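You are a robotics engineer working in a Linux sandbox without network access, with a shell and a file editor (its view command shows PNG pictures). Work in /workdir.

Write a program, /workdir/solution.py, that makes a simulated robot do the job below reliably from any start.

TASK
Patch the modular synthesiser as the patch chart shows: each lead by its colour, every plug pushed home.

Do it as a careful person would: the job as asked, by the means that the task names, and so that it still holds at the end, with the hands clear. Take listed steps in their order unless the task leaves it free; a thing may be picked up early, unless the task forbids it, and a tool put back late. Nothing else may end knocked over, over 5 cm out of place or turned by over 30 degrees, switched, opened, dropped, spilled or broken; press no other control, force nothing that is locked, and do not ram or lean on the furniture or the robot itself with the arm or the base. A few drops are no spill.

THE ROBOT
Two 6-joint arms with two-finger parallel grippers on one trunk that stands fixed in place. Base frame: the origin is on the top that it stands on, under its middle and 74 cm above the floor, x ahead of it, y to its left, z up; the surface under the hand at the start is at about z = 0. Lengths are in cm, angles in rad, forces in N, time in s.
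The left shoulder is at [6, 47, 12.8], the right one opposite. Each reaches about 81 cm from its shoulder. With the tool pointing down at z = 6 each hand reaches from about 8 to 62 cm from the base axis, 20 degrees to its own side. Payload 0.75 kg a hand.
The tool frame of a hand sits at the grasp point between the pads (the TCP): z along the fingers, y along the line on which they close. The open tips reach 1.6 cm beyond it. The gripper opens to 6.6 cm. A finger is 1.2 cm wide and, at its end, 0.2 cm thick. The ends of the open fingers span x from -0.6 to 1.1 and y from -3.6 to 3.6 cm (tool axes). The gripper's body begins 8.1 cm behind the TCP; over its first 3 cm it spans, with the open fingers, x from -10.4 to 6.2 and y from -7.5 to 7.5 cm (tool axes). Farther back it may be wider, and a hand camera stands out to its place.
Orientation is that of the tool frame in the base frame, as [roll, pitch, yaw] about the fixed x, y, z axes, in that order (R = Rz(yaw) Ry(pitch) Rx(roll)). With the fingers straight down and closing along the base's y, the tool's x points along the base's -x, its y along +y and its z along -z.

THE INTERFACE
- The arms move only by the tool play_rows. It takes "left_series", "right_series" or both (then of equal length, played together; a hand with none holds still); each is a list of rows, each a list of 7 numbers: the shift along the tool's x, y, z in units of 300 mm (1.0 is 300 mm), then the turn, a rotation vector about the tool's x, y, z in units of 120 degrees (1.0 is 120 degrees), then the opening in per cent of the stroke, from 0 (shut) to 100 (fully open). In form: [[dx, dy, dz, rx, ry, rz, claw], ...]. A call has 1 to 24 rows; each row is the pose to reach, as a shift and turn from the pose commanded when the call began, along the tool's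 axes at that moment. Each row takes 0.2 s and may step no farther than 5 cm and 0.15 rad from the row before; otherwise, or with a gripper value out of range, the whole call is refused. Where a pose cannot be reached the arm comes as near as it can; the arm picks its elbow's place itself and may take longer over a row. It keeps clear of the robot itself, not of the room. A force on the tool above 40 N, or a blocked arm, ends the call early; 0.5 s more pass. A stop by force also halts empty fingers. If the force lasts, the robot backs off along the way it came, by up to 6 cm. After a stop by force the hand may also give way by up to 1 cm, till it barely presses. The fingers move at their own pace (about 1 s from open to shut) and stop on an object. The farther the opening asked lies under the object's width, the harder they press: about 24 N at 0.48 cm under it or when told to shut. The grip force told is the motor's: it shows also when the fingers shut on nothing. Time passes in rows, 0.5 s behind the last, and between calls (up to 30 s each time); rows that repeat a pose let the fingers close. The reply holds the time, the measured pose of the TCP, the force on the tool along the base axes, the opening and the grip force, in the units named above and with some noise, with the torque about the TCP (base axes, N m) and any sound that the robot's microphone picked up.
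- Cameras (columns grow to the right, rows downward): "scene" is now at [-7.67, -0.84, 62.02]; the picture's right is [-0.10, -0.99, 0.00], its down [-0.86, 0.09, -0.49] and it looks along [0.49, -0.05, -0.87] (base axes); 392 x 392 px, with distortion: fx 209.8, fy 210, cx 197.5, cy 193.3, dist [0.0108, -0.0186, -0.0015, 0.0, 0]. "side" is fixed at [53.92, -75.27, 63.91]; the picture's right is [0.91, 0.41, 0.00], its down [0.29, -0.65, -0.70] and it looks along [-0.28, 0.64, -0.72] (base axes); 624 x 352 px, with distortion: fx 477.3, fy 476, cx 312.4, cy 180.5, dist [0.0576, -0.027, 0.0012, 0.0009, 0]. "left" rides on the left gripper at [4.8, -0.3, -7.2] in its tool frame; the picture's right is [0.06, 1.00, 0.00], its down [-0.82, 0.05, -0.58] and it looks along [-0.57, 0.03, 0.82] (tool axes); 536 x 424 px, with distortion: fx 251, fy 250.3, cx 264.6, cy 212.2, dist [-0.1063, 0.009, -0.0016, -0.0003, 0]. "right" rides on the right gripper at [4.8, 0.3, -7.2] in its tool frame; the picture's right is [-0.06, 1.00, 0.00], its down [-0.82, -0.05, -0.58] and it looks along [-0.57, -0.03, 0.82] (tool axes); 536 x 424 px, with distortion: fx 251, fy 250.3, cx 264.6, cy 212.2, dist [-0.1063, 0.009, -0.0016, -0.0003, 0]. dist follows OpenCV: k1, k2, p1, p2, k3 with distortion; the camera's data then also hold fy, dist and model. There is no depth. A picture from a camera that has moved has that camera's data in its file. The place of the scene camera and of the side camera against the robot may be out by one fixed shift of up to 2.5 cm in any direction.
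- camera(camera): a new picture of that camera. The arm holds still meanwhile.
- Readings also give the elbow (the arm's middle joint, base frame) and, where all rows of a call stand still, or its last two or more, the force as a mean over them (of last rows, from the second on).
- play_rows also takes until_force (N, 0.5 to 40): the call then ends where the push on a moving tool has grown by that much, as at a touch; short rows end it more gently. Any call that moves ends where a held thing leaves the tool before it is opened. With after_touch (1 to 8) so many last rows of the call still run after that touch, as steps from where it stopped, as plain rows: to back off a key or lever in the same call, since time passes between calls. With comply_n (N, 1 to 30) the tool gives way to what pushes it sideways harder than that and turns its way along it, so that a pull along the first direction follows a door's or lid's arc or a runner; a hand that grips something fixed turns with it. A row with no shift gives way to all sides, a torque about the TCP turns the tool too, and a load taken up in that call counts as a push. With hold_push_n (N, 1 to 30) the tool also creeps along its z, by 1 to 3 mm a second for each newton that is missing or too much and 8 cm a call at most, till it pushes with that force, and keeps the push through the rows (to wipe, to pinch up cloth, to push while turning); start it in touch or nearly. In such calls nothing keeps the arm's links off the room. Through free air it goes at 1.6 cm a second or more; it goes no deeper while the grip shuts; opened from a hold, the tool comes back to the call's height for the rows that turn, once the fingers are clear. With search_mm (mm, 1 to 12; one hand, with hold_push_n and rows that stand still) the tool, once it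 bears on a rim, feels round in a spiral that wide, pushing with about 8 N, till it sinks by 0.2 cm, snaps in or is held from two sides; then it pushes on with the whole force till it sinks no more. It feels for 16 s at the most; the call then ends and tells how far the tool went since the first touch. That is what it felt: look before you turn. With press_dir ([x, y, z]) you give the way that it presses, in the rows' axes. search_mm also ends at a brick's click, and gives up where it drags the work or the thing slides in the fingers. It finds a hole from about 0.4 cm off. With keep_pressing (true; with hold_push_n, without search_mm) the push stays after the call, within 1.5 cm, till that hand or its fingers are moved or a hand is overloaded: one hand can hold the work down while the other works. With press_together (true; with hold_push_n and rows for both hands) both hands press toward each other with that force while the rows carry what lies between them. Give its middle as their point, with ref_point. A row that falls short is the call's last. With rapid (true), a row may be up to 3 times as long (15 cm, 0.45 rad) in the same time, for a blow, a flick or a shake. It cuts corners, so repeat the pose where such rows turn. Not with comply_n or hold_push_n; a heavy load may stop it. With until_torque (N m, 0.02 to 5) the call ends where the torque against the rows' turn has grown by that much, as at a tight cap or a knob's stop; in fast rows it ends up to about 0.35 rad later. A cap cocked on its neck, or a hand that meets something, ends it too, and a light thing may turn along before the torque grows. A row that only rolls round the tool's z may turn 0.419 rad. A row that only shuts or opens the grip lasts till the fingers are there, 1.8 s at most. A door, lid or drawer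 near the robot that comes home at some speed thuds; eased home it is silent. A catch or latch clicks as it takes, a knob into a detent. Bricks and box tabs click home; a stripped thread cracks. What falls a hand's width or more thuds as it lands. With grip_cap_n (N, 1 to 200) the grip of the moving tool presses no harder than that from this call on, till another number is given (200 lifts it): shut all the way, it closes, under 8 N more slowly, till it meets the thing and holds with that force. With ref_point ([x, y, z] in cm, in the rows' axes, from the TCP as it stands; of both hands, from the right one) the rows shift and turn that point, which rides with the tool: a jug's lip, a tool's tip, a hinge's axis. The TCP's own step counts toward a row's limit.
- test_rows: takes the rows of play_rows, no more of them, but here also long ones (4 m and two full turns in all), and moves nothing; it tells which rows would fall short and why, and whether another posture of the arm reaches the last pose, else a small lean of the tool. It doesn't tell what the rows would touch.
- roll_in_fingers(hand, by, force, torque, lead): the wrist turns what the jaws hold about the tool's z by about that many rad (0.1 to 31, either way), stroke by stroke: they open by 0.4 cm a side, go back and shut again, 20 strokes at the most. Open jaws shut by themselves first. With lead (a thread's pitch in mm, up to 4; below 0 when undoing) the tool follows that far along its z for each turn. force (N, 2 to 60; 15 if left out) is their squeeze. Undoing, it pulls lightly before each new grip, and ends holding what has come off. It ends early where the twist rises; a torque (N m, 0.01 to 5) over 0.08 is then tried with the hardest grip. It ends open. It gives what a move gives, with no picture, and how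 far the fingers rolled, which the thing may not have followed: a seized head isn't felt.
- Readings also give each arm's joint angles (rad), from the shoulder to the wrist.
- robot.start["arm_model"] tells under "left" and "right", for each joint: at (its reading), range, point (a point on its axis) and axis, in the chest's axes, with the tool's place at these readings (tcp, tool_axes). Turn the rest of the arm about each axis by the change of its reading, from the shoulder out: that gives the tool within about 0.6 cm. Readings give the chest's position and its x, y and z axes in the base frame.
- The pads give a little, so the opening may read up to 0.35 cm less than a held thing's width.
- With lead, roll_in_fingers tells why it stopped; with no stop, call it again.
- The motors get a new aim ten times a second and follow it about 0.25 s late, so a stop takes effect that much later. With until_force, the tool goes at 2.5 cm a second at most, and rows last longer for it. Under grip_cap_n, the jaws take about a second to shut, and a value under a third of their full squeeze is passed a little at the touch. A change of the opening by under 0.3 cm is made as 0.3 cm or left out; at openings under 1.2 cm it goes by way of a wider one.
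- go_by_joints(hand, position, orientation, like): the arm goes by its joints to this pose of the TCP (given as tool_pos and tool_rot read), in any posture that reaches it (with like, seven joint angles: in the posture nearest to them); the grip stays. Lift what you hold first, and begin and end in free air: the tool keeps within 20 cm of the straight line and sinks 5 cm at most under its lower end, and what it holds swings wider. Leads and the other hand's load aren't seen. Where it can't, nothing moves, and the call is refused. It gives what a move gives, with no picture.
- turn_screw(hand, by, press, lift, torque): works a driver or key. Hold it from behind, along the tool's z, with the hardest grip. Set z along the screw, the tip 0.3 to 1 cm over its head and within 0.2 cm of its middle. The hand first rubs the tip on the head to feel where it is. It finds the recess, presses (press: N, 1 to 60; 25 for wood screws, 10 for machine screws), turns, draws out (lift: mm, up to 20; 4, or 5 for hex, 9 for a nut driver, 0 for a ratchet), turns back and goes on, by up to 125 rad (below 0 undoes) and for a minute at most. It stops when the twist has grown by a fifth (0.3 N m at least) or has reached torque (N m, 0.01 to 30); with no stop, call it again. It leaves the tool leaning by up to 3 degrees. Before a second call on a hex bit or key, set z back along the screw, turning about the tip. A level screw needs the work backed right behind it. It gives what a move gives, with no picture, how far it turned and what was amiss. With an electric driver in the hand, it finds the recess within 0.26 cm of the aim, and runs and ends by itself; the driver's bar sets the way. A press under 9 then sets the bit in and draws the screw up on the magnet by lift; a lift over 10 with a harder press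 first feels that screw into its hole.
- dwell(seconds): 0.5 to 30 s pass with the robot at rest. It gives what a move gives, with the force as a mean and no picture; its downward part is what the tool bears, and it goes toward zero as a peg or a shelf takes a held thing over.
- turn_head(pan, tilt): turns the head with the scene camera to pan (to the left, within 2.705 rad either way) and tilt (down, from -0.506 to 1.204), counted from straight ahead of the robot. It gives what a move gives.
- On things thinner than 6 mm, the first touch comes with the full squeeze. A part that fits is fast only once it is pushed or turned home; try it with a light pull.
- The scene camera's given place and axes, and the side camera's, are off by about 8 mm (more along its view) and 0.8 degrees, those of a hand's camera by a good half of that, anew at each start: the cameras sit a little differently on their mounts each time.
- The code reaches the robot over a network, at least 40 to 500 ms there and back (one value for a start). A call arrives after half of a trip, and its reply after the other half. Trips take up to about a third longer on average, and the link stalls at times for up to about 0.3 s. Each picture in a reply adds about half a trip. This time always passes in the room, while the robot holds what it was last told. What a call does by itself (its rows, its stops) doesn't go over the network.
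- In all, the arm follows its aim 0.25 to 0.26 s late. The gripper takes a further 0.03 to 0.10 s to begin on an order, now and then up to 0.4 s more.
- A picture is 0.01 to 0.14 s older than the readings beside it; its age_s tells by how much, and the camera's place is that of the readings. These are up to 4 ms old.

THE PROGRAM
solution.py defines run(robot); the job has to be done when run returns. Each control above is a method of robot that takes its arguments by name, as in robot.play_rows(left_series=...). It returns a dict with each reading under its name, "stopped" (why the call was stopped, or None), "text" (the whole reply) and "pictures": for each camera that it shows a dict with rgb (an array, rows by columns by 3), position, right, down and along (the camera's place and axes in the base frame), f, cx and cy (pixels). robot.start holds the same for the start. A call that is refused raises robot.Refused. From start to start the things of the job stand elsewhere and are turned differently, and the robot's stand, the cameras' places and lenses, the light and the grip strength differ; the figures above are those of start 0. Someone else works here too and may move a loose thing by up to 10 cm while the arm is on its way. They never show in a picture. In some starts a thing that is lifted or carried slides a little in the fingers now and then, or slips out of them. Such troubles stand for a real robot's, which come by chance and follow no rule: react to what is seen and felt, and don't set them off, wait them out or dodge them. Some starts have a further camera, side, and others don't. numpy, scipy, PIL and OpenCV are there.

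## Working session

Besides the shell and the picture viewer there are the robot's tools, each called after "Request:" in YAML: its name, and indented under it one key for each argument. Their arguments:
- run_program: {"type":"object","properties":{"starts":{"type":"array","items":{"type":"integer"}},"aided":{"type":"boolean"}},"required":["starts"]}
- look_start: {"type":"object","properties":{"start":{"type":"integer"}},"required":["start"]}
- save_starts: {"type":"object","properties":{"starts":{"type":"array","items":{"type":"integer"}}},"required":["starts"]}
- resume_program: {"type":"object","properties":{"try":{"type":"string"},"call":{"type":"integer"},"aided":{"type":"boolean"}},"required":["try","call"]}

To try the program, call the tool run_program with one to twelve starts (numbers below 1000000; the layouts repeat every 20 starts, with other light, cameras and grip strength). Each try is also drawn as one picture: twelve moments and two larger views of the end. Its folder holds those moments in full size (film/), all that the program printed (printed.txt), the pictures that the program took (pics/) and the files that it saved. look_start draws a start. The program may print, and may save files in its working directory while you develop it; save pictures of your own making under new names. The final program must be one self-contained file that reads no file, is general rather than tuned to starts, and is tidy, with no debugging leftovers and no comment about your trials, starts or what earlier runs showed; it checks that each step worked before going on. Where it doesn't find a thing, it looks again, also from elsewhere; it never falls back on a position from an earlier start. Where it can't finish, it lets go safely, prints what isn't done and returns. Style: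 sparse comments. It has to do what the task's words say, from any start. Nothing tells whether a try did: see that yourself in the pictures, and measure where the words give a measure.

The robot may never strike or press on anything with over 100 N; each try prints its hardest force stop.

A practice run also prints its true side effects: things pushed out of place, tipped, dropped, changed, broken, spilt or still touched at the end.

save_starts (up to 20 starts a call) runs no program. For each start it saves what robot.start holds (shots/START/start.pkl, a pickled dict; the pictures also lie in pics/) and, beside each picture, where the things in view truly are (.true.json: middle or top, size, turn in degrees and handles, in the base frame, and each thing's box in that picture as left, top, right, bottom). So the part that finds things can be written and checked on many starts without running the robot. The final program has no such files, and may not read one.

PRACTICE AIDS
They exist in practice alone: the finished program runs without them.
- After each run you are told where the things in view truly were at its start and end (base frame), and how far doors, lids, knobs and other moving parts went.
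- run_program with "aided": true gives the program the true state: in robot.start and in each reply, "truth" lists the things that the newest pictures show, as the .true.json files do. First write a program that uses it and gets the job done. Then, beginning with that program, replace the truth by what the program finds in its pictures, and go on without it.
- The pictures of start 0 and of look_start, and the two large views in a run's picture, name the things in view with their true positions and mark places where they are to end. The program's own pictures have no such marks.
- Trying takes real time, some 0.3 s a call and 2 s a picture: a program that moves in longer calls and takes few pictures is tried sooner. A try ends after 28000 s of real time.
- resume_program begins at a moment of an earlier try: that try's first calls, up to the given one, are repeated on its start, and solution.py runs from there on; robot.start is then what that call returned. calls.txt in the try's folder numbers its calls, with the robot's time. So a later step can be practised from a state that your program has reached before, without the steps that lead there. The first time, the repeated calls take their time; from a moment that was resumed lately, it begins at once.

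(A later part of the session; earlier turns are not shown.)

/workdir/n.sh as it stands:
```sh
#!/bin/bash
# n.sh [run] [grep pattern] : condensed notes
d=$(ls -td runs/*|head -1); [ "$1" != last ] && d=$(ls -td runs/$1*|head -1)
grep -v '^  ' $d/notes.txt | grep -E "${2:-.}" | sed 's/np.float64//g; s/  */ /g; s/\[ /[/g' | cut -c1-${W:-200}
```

View /workdir/v/b.png

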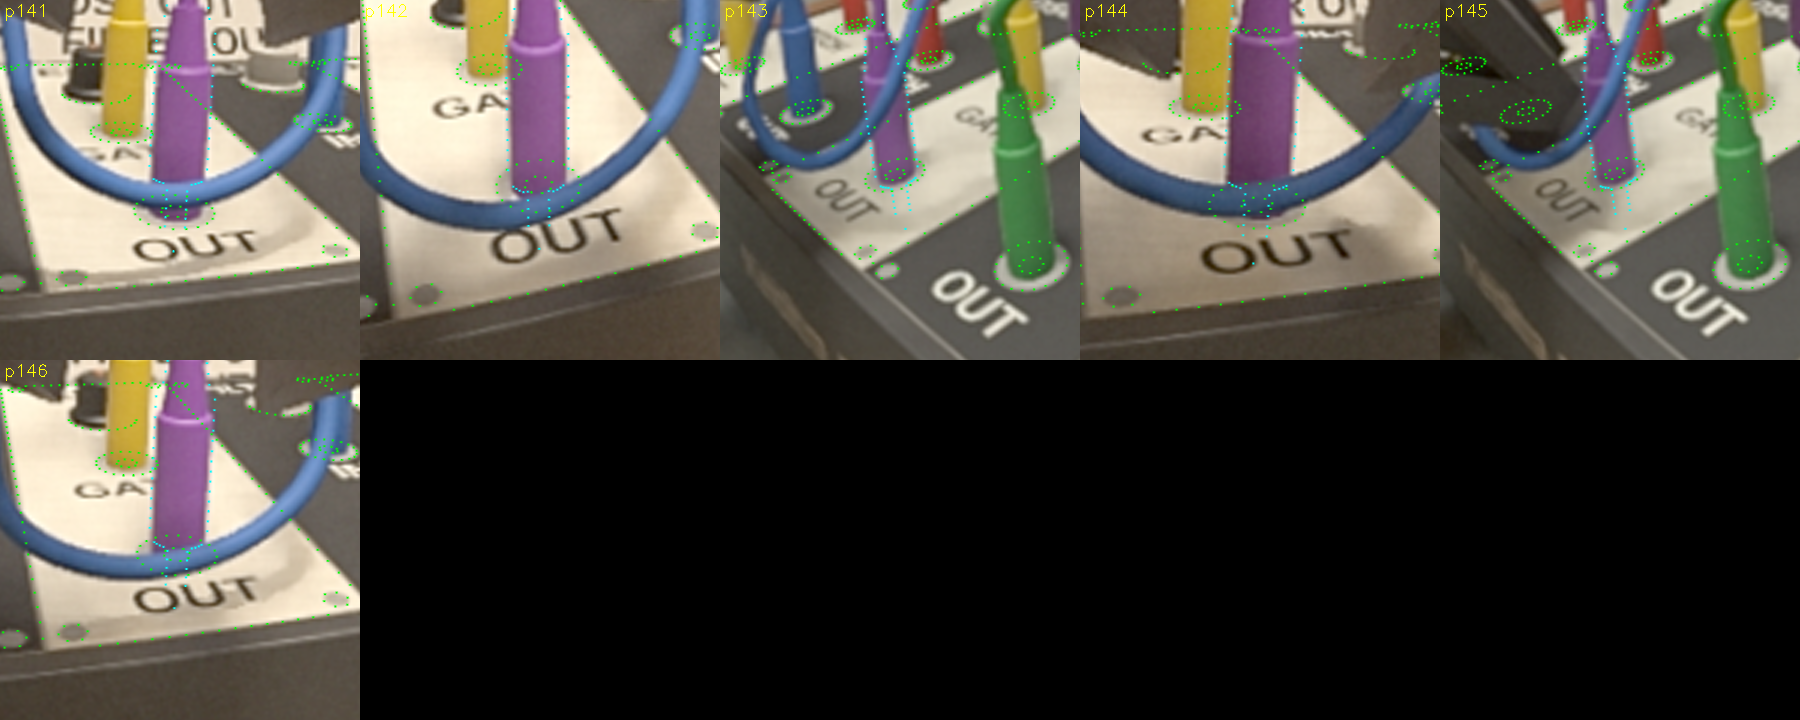

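```bash
cd /workdir && W=175 ./n.sh 024_start40 '^\[(1(2[5-9]|[345][0-9])|3[2-8][0-9]) ' | grep -v -E 'lowered|hanging|take ' | sed 's/ in hand / h/; s/face/f/'
```

```text
[126 p39] taken 0.84 [1.39 0. 2.25] 51.5
[126 p39] CHECKPOINT yellow t 190.4
[126 p39] watch [-9.98 4.66 10.14] -68.45 55.0
[130 p39] CHECKPOINT over (2, 0) t 199.9
[131 p40] panel right 361 0.91 [29.7 -3.54 4.92]
[132 p41] panel left 257 0.87 [31.35 -3.37 5.45]
[132 p41] plug [0.56, 0.56] h[1.45 -0.01 2.14] [0.76 -0. 0.66] f [-1.48 -2.14 4.61] axis [-0.02 0.03] [([27.7, -2.8, 10.7], 6), ([31.4, 8.0, 13.2], 5)]
[136 p42] panel right 281 0.84 [29.78 -3.55 4.96]
[137 p43] panel left 229 0.8 [31.36 -3.35 5.43]
[137 p43] plug [0.66, 0.2] h[1.47 -0.03 2.08] [0.75 -0. 0.66] f [-2.56 0.15 1.94] axis [0.01 0. ] [([29.8, -1.2, 8.0], 4), ([31.4, 8.0, 13.1], 5)]
[137 p43] HOVER [-0.01 0.05 0.54] 0.44 angle 48.82
[138 p43] push [-0.03 -0.04 0.29] [-1.3 1.4 2.5] 0.84
[139 p43] push [0.11 -0.01 0.04] [0.5 1.3 3.4] 0.84
[140 p43] push [0.13 0.01 0.03] [0.7 -0.5 4.7] 0.84
[141 p43] push [0.14 0.02 0.02] [1.1 -3.6 6.8] 0.82
[142 p43] stir [0.16 0.05 -0.02] [0.9 -0.3 8.1] 0.84
[143 p43] push [0.17 0.03 -0.02] [3.7 3.3 9.9] 0.84
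[144 p43] stir [0.11 -0.07 -0. ] [1.1 0. 10.2] 0.84
[145 p43] push [0.09 -0.07 -0.01] [-0.4 -2.4 15.3] 0.84
[147 p44] panel right 284 0.8 [29.76 -3.54 5. ]
[148 p45] panel left 220 0.8 [31.36 -3.35 5.44]
[148 p45] plug [0.6, 0.26] h[1.47 -0.01 2.17] [0.72 0. 0.69] f [-2.44 0.36 1.33] axis [-0.01 0.04] [([30.0, -1.3, 7.5], 4), ([31.3, 8.1, 12.9], 5)]
[148 p45] NO SNAP [0.09 0.33 -0.07]
[150 p46] panel right 298 0.92 [29.73 -3.52 4.98]
[151 p47] panel left 257 0.89 [31.36 -3.36 5.45]
[151 p47] plug [0.58, 0.4] h[1.39 -0.01 2.23] [0.73 0. 0.69] f [-2.05 -0.98 5.32] axis [-0. 0.03] [([28.6, -2.0, 11.5], 4), ([31.3, 8.1, 12.9], 5)]
[155 p48] panel right 285 0.83 [29.8 -3.52 4.99]
[156 p49] panel left 228 0.83 [31.35 -3.35 5.44]
[156 p49] plug [0.62, 0.22] h[1.42 -0.02 2.15] [0.72 -0. 0.7 ] f [-2.53 0.13 1.96] axis [0.01 0.02] [([29.7, -1.2, 8.1], 2), ([31.3, 8.1, 12.8], 5)]
[156 p49] HOVER [0.02 0.06 0.56] 1.25 angle 45.71
[157 p49] push [-0.02 -0.13 0.14] [-0.7 -1.7 2.7] 0.84
[158 p49] push [-0.07 -0.03 -0.12] [-2.4 -4.1 3.1] 0.84
[159 p49] push [-0.01 0.07 -0.08] [-4. -4. 9.2] 0.84
[322 p88] taken 0.79 [1.94 0. 2.07] 51.02
[322 p88] CHECKPOINT green t 464.8
[322 p88] watch [-6.68 5.15 12.79] -68.45 35.0
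[326 p88] CHECKPOINT over (4, 0) t 474.1
[327 p89] panel right 294 0.89 [29.21 -3.67 4.68]
[328 p90] panel left 257 0.9 [29.95 -5.17 5.85]
[328 p90] plug [0.82, 0.44] h[2.23 0.08 1.75] [0.76 0.06 0.64] f [8.67 -2.97 4.25] axis [-0.08 0. ] [([29.3, -12.9, 10.4], 5), ([35.3, -3.1, 15.4], 15)]
[332 p91] panel right 225 0.87 [29.33 -3.76 4.66]
[333 p92] panel left 215 0.75 [29.94 -5.17 5.83]
[333 p92] plug [0.64, 0.48] h[2.32 0.07 1.79] [0.77 0.05 0.63] f [7.68 0.26 1.91] axis [0.02 -0.01] [([32.2, -11.1, 8.1], 1), ([35.3, -3.1, 15.2], 16)]
[333 p92] HOVER [0.08 0.16 0.51] 0.94 angle 50.55
[334 p92] push [0.04 -0.04 0.28] [0.7 1.4 3. ] 0.79
[335 p92] push [0.05 0.01 0.03] [0.3 1.4 3.3] 0.79
[336 p92] push [0.08 0.04 -0.09] [-0.4 0.3 5.5] 0.79
[337 p92] push [0.03 0.13 -0.12] [0. 1.4 9.5] 0.79
[338 p92] stir [-0.19 0.09 -0.15] [-2.1 -2. 9.5] 0.82
[339 p92] push [-0.17 0.07 -0.15] [-1.4 -4.4 11.6] 0.82
[340 p92] stir [-0.15 0.13 -0.18] [-1.5 -2.3 12.2] 0.82
[341 p92] push [-0.15 0.1 -0.18] [-2.1 -2.8 14. ] 0.82
[343 p93] panel right 214 0.8 [29.35 -3.73 4.7 ]
[344 p94] panel left 209 0.73 [29.94 -5.15 5.85]
[344 p94] plug [0.76, 0.44] h[2.13 -0.04 1.75] [0.74 -0.01 0.67] f [7.62 0.23 1.36] axis [0.06 0.05] [([32.1, -11.0, 7.5], 6), ([35.2, -3.1, 15.0], 16)]
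[344 p94] NO SNAP [0.09 0.2 -0.04]
[346 p95] panel right 249 0.92 [29.24 -3.73 4.76]
[347 p96] panel left 268 0.9 [29.93 -5.15 5.85]
[347 p96] plug [0.94, 0.34] h[2.12 -0.03 1.73] [0.74 -0.01 0.68] f [8.15 -1.38 5.33] axis [0.07 0.04] [([30.7, -11.9, 11.5], 6), ([35.2, -3.1, 15.0], 16)]
[351 p97] panel right 212 0.84 [29.33 -3.69 4.8 ]
[352 p98] panel left 217 0.74 [29.93 -5.16 5.84]
[352 p98] plug [0.84, 0.42] h[2.13 -0.04 1.76] [0.74 -0.01 0.68] f [7.65 0.24 1.95] axis [0.01 -0. ] [([32.2, -11.1, 8.1], 2), ([35.2, -3.1, 14.9], 16)]
[352 p98] HOVER [0.04 0.14 0.55] 0.46 angle 47.48
[353 p98] push [0.02 -0.08 0.29] [-0.6 1.6 3.1] 0.82
[354 p98] push [0.08 -0.01 -0.03] [0. 1.3 3.9] 0.82
[355 p98] push [0.13 0.05 -0.04] [-2.4 -0.7 6.1] 0.82
[356 p98] push [0.07 0.01 -0.04] [0.6 0.9 9.4] 0.82
[357 p98] stir [-0.02 0. -0.05] [-1.5 -2.9 9.2] 0.82
[358 p98] push [0.01 -0.01 -0.06] [-0.9 -3. 13.1] 0.82
[359 p98] stir [-0.05 -0.02 -0.09] [-3. -4.7 13.6] 0.82
[360 p98] push [-0.06 -0.01 -0.1 ] [-3. -5.9 14.5] 0.82
[361 p98] stir [-0.06 0.07 -0.15] [-1.9 -4.5 14.8] 0.82
[363 p99] panel right 213 0.81 [29.36 -3.69 4.79]
[364 p100] panel left 212 0.72 [29.94 -5.18 5.84]
[364 p100] plug [0.88, 0.4] h[1.98 -0.09 1.76] [0.7 -0.05 0.72] f [7.59 0.38 1.44] axis [0.03 0.06] [([32.2, -11.0, 7.6], 5), ([35.1, -3.1, 14.7], 16)]
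[364 p100] NO SNAP [0.02 0.36 0.05]
[366 p101] panel right 251 0.91 [29.29 -3.67 4.88]
[367 p102] panel left 269 0.89 [29.94 -5.18 5.85]
[367 p102] plug [0.76, 0.24] h[1.99 -0.08 1.74] [0.68 -0.04 0.74] f [8.11 -1.21 5.4 ] axis [0.03 0.08] [([30.8, -11.9, 11.5], 5), ([35.1, -3.1, 14.7], 16)]
[371 p103] panel right 218 0.87 [29.38 -3.61 4.91]
[372 p104] panel left 223 0.75 [29.94 -5.18 5.84]
[372 p104] plug [0.88, 0.34] h[2.01 -0.09 1.78] [0.7 -0.05 0.71] f [7.72 0.21 1.86] axis [0.02 -0.04] [([32.3, -11.2, 8.0], 1), ([35.1, -3.1, 14.7], 16)]
[372 p104] HOVER [0.13 0.05 0.46] 2.65 angle 44.75
[373 p104] push [0.21 -0.14 0.25] [1.5 0.9 3.2] 0.82
[374 p104] push [0.02 -0.04 0.13] [0.3 1.2 2.1] 0.82
[375 p104] push [-0.04 0.1 -0.03] [-1.1 0.8 4.5] 0.82
[376 p104] push [-0.02 0.12 -0.04] [-1.3 0.6 8.2] 0.82
[377 p104] stir [0.03 0.11 -0.05] [-0.3 -0.6 7.8] 0.82
[378 p104] push [0.02 0.01 -0.04] [-0.5 -3.5 9.4] 0.82
[379 p104] stir [-0.06 -0.01 -0.07] [-2.9 -5. 11.7] 0.82
[380 p104] push [0.06 0.01 -0.1 ] [-0.3 -0.1 12.4] 0.82
[381 p104] stir [0.05 -0.03 -0.12] [-0.9 -3.1 13. ] 0.82
[382 p104] push [0.07 -0.01 -0.13] [-0.8 -3.3 14.7] 0.82
[384 p105] panel right 221 0.85 [29.36 -3.61 4.93]
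[385 p106] panel left 217 0.74 [29.94 -5.18 5.84]
[385 p106] plug [0.88, 0.38] h[1.93 -0.02 1.74] [0.7 0. 0.72] f [7.54 0.33 1.36] axis [-0.04 -0.03] [([32.3, -11.0, 7.5], 3), ([35.1, -3.1, 14.7], 16)]
[385 p106] NO SNAP [-0.14 0.19 -0.03]
[386 p106] SETBACK the plug does not go in
[386 p106] CHECKPOINT green t 541.2
```

```bash
cd /workdir && cat > ins.py <<'EOF'
import re,glob,sys,numpy as np
np.set_printoptions(precision=2,suppress=True)
num=lambda s:np.array([float(x) for x in re.findall(r'-?\d+\.?\d*',s)])
for d in sorted(sum([glob.glob(f'runs/{r}*') for r in sys.argv[1:]],[])):
    cur=None;rows=[];side='';jack='';hov=None;nh=0
    def flush():
        global rows,nh
        if not rows: return
        first=next((r for r in rows if r[1][2]<0.06),rows[-1])
        rim=sum(r[0]=='stir' and p[1][2]>-0.4 for p,r in zip(rows,rows[1:])); deep=sum(r[0]=='stir' for r in rows)-rim
        print(d[5:],jack,side[0],'hov',nh,hov[:3] if hov is not None else None,'ang',round(hov[4]) if hov is not None else '','touch',first[1][:2],'rim',rim,'deep',deep,'maxF',max(r[2][2] for r in rows),'w',rows[0][3],rows[-1][3],'end',rows[-1][1][2],res); rows=[];nh=0
    res=''
    for l in open(d+'/notes.txt'):
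        b=l.split('] ',1)[-1].replace('np.float64','')
        if b.startswith(('push','stir')):
            v=num(b); rows.append((b[:4],v[:3],v[3:6],v[6]))
        elif 'heard: snap' in b: res='SNAP'
        elif b.startswith(('panel','proud','CHECK')):
            if rows: flush(); res=''
            if b.startswith('CHECKPOINT over'): jack=b[16:22]; side=''; hov=None
            elif b.startswith('panel') and not side: side=b.split()[1]
        elif b.startswith('HOVER'): hov=num(b); nh+=1
EOF
python3 ins.py 024
```

```text
024_start40 (0, 0) l hov 1 [0.17 0.13 0.85] ang 57 touch [-0.07 -0.02] rim 1 deep 2 maxF 15.0 w 0.79 0.79 end -1.55 SNAP
024_start40 (1, 0) r hov 1 [0.02 0.24 0.54] ang 53 touch [-0.1  0. ] rim 0 deep 1 maxF 12.6 w 0.82 0.82 end -1.4 SNAP
024_start40 (2, 0) r hov 1 [-0.01  0.05  0.54] ang 49 touch [ 0.11 -0.01] rim 2 deep 0 maxF 15.3 w 0.84 0.84 end -0.01 
024_start40 (2, 0) r hov 1 [0.02 0.06 0.56] ang 46 touch [-0.07 -0.03] rim 1 deep 3 maxF 16.8 w 0.84 0.82 end -1.4 SNAP
024_start40 (0, 1) l hov 1 [0.04 0.09 0.38] ang 50 touch [0.04 0.04] rim 1 deep 6 maxF 26.2 w 0.82 0.79 end -1.65 SNAP
024_start40 (3, 0) r hov 1 [-0.17  0.1   0.76] ang 59 touch [-0.04  0.02] rim 0 deep 1 maxF 14.2 w 0.84 0.84 end -1.48 SNAP
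024_start40 (1, 1) l hov 1 [0.07 0.03 0.53] ang 50 touch [0.07 0.04] rim 1 deep 1 maxF 13.5 w 0.82 0.84 end -1.53 SNAP
024_start40 (4, 0) r hov 1 [0.08 0.16 0.51] ang 51 touch [0.05 0.01] rim 2 deep 0 maxF 14.0 w 0.79 0.82 end -0.18 
024_start40 (4, 0) r hov 1 [0.04 0.14 0.55] ang 47 touch [ 0.08 -0.01] rim 3 deep 0 maxF 14.8 w 0.82 0.82 end -0.15 
024_start40 (4, 0) r hov 1 [0.13 0.05 0.46] ang 45 touch [-0.04  0.1 ] rim 3 deep 0 maxF 14.7 w 0.82 0.82 end -0.13 
024_start40 (4, 0) r hov 1 [0.02 0.15 0.58] ang 51 touch [-0.03 -0.01] rim 0 deep 3 maxF 14.6 w 0.79 0.84 end -1.51 SNAP
024_start40 (3, 1) l hov 1 [-0.01  0.03  0.56] ang 48 touch [0.09 0.01] rim 0 deep 5 maxF 23.1 w 0.79 0.84 end -1.71 SNAP
024_start40 (2, 1) l hov 2 [-0.02  0.    0.56] ang 57 touch [0.06 0.04] rim 1 deep 3 maxF 20.1 w 0.77 0.77 end -1.63 SNAP
024_start40 (2, 1) l hov 1 [0.15 0.1  0.73] ang 57 touch [0.13 0.09] rim 1 deep 4 maxF 20.5 w 0.82 0.84 end -1.62 SNAP
024_start40 (4, 1) r hov 1 [-0.02  0.05  0.4 ] ang 46 touch [0.05 0.01] rim 1 deep 2 maxF 14.9 w 0.77 0.79 end -1.51 SNAP
024_start41 (0, 0) l hov 2 [0.09 0.   0.6 ] ang 46 touch [-0.06 -0.02] rim 0 deep 0 maxF 12.7 w 0.81 0.81 end -1.49 SNAP
024_start41 (1, 0) r hov 1 [-0.02 -0.05  0.63] ang 57 touch [ 0.12 -0.04] rim 0 deep 4 maxF 18.9 w 0.84 0.84 end -1.87 SNAP
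024_start41 (2, 0) r hov 3 [0.01 0.29 0.66] ang 47 touch [0.06 0.05] rim 0 deep 2 maxF 13.8 w 0.82 0.81 end -1.52 SNAP
024_start41 (0, 1) l hov 2 [0.01 0.17 0.73] ang 65 touch [-0.    0.05] rim 0 deep 1 maxF 15.2 w 0.84 0.85 end -1.48 SNAP
024_start41 (3, 0) r hov 1 [-0.07 -0.03  0.37] ang 49 touch [0.02 0.02] rim 0 deep 2 maxF 15.0 w 0.84 0.84 end -1.49 SNAP
024_start41 (1, 1) l hov 1 [ 0.04 -0.17  0.26] ang 53 touch [-0.12  0.15] rim 0 deep 1 maxF 15.5 w 0.84 0.84 end -1.53 SNAP
024_start41 (4, 0) r hov 1 [0.13 0.18 0.5 ] ang 50 touch [-0.03 -0.07] rim 0 deep 2 maxF 20.4 w 0.82 0.81 end -1.61 SNAP
024_start41 (3, 1) l hov 3 [-0.02 -0.05  0.5 ] ang 45 touch [ 0.03 -0.04] rim 0 deep 1 maxF 13.0 w 0.84 0.85 end -1.48 SNAP
024_start42 (0, 0) l hov 1 [0.2  0.04 0.6 ] ang 56 touch [0.03 0.05] rim 0 deep 3 maxF 20.1 w 0.84 0.84 end -1.55 SNAP
024_start42 (1, 0) r hov 1 [-0.15 -0.04  0.8 ] ang 50 touch [-0.05  0.01] rim 1 deep 1 maxF 14.7 w 0.84 0.84 end -1.59 SNAP
024_start42 (2, 0) r hov 1 [0.01 0.03 0.61] ang 45 touch [0.03 0.04] rim 0 deep 2 maxF 14.7 w 0.79 0.81 end -1.51 SNAP
024_start42 (0, 1) l hov 1 [-0.16  0.08  0.33] ang 47 touch [-0.03  0.21] rim 1 deep 0 maxF 13.4 w 0.81 0.81 end -1.47 SNAP
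024_start42 (3, 0) r hov 1 [-0.22 -0.03  0.51] ang 56 touch [-0.07 -0.04] rim 0 deep 3 maxF 15.5 w 0.81 0.84 end -1.6 SNAP
024_start42 (1, 1) l hov 1 [ 0.07 -0.02  0.26] ang 50 touch [-0.04  0.02] rim 1 deep 6 maxF 23.2 w 0.81 0.81 end -1.61 SNAP
024_start42 (4, 0) r hov 1 [0.01 0.1  0.68] ang 43 touch [ 0.01 -0.08] rim 0 deep 1 maxF 16.8 w 0.79 0.77 end -1.53 SNAP
024_start42 (4, 0) r hov 2 [-0.    0.1   0.63] ang 58 touch [ 0.06 -0.12] rim 1 deep 1 maxF 15.0 w 0.79 0.81 end -1.62 SNAP
024_start42 (3, 1) l hov 1 [ 0.22 -0.07  0.57] ang 54 touch [ 0.14 -0.04] rim 0 deep 0 maxF 12.8 w 0.81 0.84 end -1.5 SNAP
024_start42 (2, 1) l hov 1 [-0.05  0.22  0.72] ang 51 touch [0.04 0.1 ] rim 0 deep 1 maxF 15.4 w 0.81 0.79 end -1.46 SNAP
024_start42 (2, 1) l hov 2 [ 0.17 -0.03  0.48] ang 56 touch [0.06 0.02] rim 1 deep 0 maxF 13.2 w 0.84 0.84 end -1.46 SNAP
024_start42 (2, 1) l hov 0 None ang  touch [ 0.05 -0.03] rim 0 deep 8 maxF 29.6 w 0.84 0.84 end -1.85 
024_start42 (2, 1) l hov 0 None ang  touch [ 0.04 -0.03] rim 0 deep 6 maxF 27.4 w 0.84 0.84 end -1.6 
024_start42 (2, 1) l hov 0 None ang  touch [ 0.01 -0.03] rim 0 deep 8 maxF 29.8 w 0.84 0.84 end -1.75 
024_start42 (2, 1) l hov 0 None ang  touch [ 0.04 -0.03] rim 0 deep 5 maxF 27.2 w 0.84 0.84 end -1.34 
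024_start43 (0, 0) l hov 1 [-0.11  0.06  0.47] ang 53 touch [ 0.02 -0.01] rim 0 deep 0 maxF 16.0 w 0.8 0.82 end -1.49 SNAP
024_start43 (1, 0) r hov 3 [-0.41  0.72  0.64] ang 61 touch [ 0.33 -0.11] rim 3 deep 0 maxF 14.8 w 0.78 0.6 end -0.38 
024_start43 (0, 0) l hov 2 [-0.19  0.05  0.39] ang 54 touch [-0.06  0.17] rim 1 deep 0 maxF 14.8 w 0.82 0.82 end -1.51 SNAP
024_start43 (1, 0) r hov 3 [-0.13  0.07  0.62] ang 48 touch [-0.05 -0.01] rim 1 deep 1 maxF 12.6 w 0.82 0.82 end -1.39 SNAP
024_start43 (2, 0) r hov 1 [ 0.08 -0.07  0.39] ang 48 touch [0.14 0.05] rim 1 deep 3 maxF 17.6 w 0.8 0.82 end -1.67 SNAP
024_start43 (0, 1) l hov 2 [0.12 0.16 0.47] ang 44 touch [-0.09 -0.03] rim 0 deep 0 maxF 16.1 w 0.82 0.82 end -1.5 SNAP
024_start43 (3, 0) r hov 3 [0.2  0.2  0.52] ang 63 touch [-0.02 -0.07] rim 0 deep 3 maxF 18.2 w 0.82 0.82 end -1.65 SNAP
024_start43 (1, 1) l hov 1 [0.01 0.21 0.67] ang 46 touch [-0.01  0.08] rim 1 deep 1 maxF 12.5 w 0.82 0.82 end -1.39 SNAP
024_start43 (4, 0) r hov 1 [-0.06 -0.11  0.19] ang 51 touch [ 0.02 -0.17] rim 0 deep 2 maxF 15.8 w 0.78 0.82 end -1.6 SNAP
024_start43 (3, 1) l hov 2 [-0.02  0.06  0.99] ang 66 touch [-0.03  0.13] rim 0 deep 2 maxF 13.8 w 0.82 0.82 end -1.58 SNAP
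024_start43 (2, 1) l hov 2 [-0.01 -0.03  1.02] ang 49 touch [0.02 0.03] rim 0 deep 1 maxF 14.1 w 0.82 0.82 end -1.46 SNAP
024_start43 (4, 1) r hov 2 [-0.08  0.04  0.46] ang 55 touch [ 0.04 -0.01] rim 0 deep 3 maxF 15.1 w 0.82 0.82 end -1.53 SNAP
024_start44 (0, 0) l hov 3 [0.03 0.21 0.71] ang 53 touch [ 0.01 -0.  ] rim 0 deep 4 maxF 19.8 w 0.82 0.82 end -1.6 SNAP
024_start44 (1, 0) r hov 2 [-0.07  0.18  0.79] ang 59 touch [ 0.06 -0.16] rim 2 deep 4 maxF 19.2 w 0.82 0.82 end -1.75 SNAP
024_start44 (2, 0) r hov 2 [-0.15  0.13  0.98] ang 55 touch [0.   0.09] rim 1 deep 6 maxF 24.9 w 0.82 0.82 end -1.8 SNAP
024_start44 (0, 1) l hov 1 [-0.09  0.21  0.62] ang 44 touch [-0.13  0.1 ] rim 0 deep 4 maxF 19.6 w 0.82 0.82 end -1.54 SNAP
024_start44 (3, 0) r hov 2 [-0.03 -0.04  0.73] ang 70 touch [ 0.02 -0.07] rim 1 deep 4 maxF 25.9 w 0.82 0.82 end -1.72 SNAP
024_start44 (1, 1) l hov 1 [-0.1   0.22  0.4 ] ang 49 touch [0.01 0.15] rim 1 deep 0 maxF 12.2 w 0.82 0.82 end -1.45 SNAP
024_start44 (4, 0) r hov 2 [0.01 0.2  0.63] ang 58 touch [-0.1  -0.15] rim 1 deep 2 maxF 21.5 w 0.82 0.82 end -1.68 SNAP
024_start44 (3, 1) l hov 1 [0.09 0.12 0.15] ang 48 touch [0.06 0.05] rim 0 deep 2 maxF 12.9 w 0.82 0.82 end -1.44 SNAP
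024_start44 (2, 1) l hov 2 [-0.07  0.1   0.62] ang 59 touch [0.09 0.09] rim 1 deep 1 maxF 12.9 w 0.82 0.82 end -1.51 SNAP
024_start44 (4, 1) r hov 1 [ 0.01 -0.09  0.54] ang 42 touch [0.09 0.  ] rim 2 deep 0 maxF 16.4 w 0.82 0.82 end -0.1 
024_start44 (4, 1) r hov 2 [-0.06 -0.04  0.57] ang 42 touch [-0.01 -0.02] rim 1 deep 6 maxF 30.1 w 0.82 0.82 end -1.14 
024_start44 (4, 1) r hov 0 None ang  touch [0.03 0.02] rim 0 deep 4 maxF 22.3 w 0.78 0.78 end -1.56 SNAP
024_start45 (0, 0) l hov 2 [0.09 0.07 0.54] ang 55 touch [-0.03  0.04] rim 0 deep 2 maxF 15.4 w 0.83 0.83 end -1.56 SNAP
024_start45 (1, 0) r hov 3 [ 0.55 -0.5   0.75] ang 69 touch [-0.03 -0.05] rim 2 deep 7 maxF 28.1 w 0.81 0.85 end -1.91 
024_start45 (0, 0) l hov 1 [0.1  0.13 0.63] ang 55 touch [-0.08  0.05] rim 0 deep 1 maxF 14.0 w 0.78 0.78 end -1.54 SNAP
024_start45 (1, 0) r hov 3 [0.18 0.37 0.55] ang 47 touch [0.02 0.04] rim 0 deep 2 maxF 14.8 w 0.67 0.62 end -1.48 SNAP
024_start45 (2, 0) r hov 1 [0.11 0.13 0.49] ang 53 touch [ 0.05 -0.14] rim 3 deep 0 maxF 12.4 w 0.78 0.78 end -1.37 SNAP
024_start45 (0, 1) l hov 1 [0.13 0.07 0.47] ang 52 touch [-0.05  0.04] rim 0 deep 1 maxF 12.4 w 0.83 0.83 end -1.52 SNAP
024_start45 (3, 0) r hov 1 [-0.11  0.22  0.33] ang 46 touch [-0.01 -0.  ] rim 0 deep 1 maxF 14.1 w 0.83 0.83 end -1.55 SNAP
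024_start45 (1, 1) l hov 1 [0.02 0.19 0.47] ang 52 touch [-0.05  0.09] rim 0 deep 5 maxF 20.2 w 0.81 0.83 end -1.36 SNAP
024_start45 (4, 0) r hov 1 [-0.    0.15  0.33] ang 48 touch [ 0.01 -0.06] rim 1 deep 1 maxF 18.4 w 0.83 0.83 end -1.48 SNAP
024_start45 (3, 1) l hov 1 [-0.06  0.04  0.64] ang 66 touch [0.12 0.  ] rim 1 deep 0 maxF 14.5 w 0.78 0.83 end -1.51 SNAP
024_start45 (2, 1) l hov 1 [-0.14  0.03  0.45] ang 55 touch [-0.04  0.08] rim 0 deep 0 maxF 12.5 w 0.83 0.83 end -1.52 SNAP
024_start45 (4, 1) r hov 1 [0.06 0.13 0.57] ang 43 touch [-0.25 -0.12] rim 0 deep 3 maxF 20.9 w 0.78 0.83 end -1.51 SNAP
```

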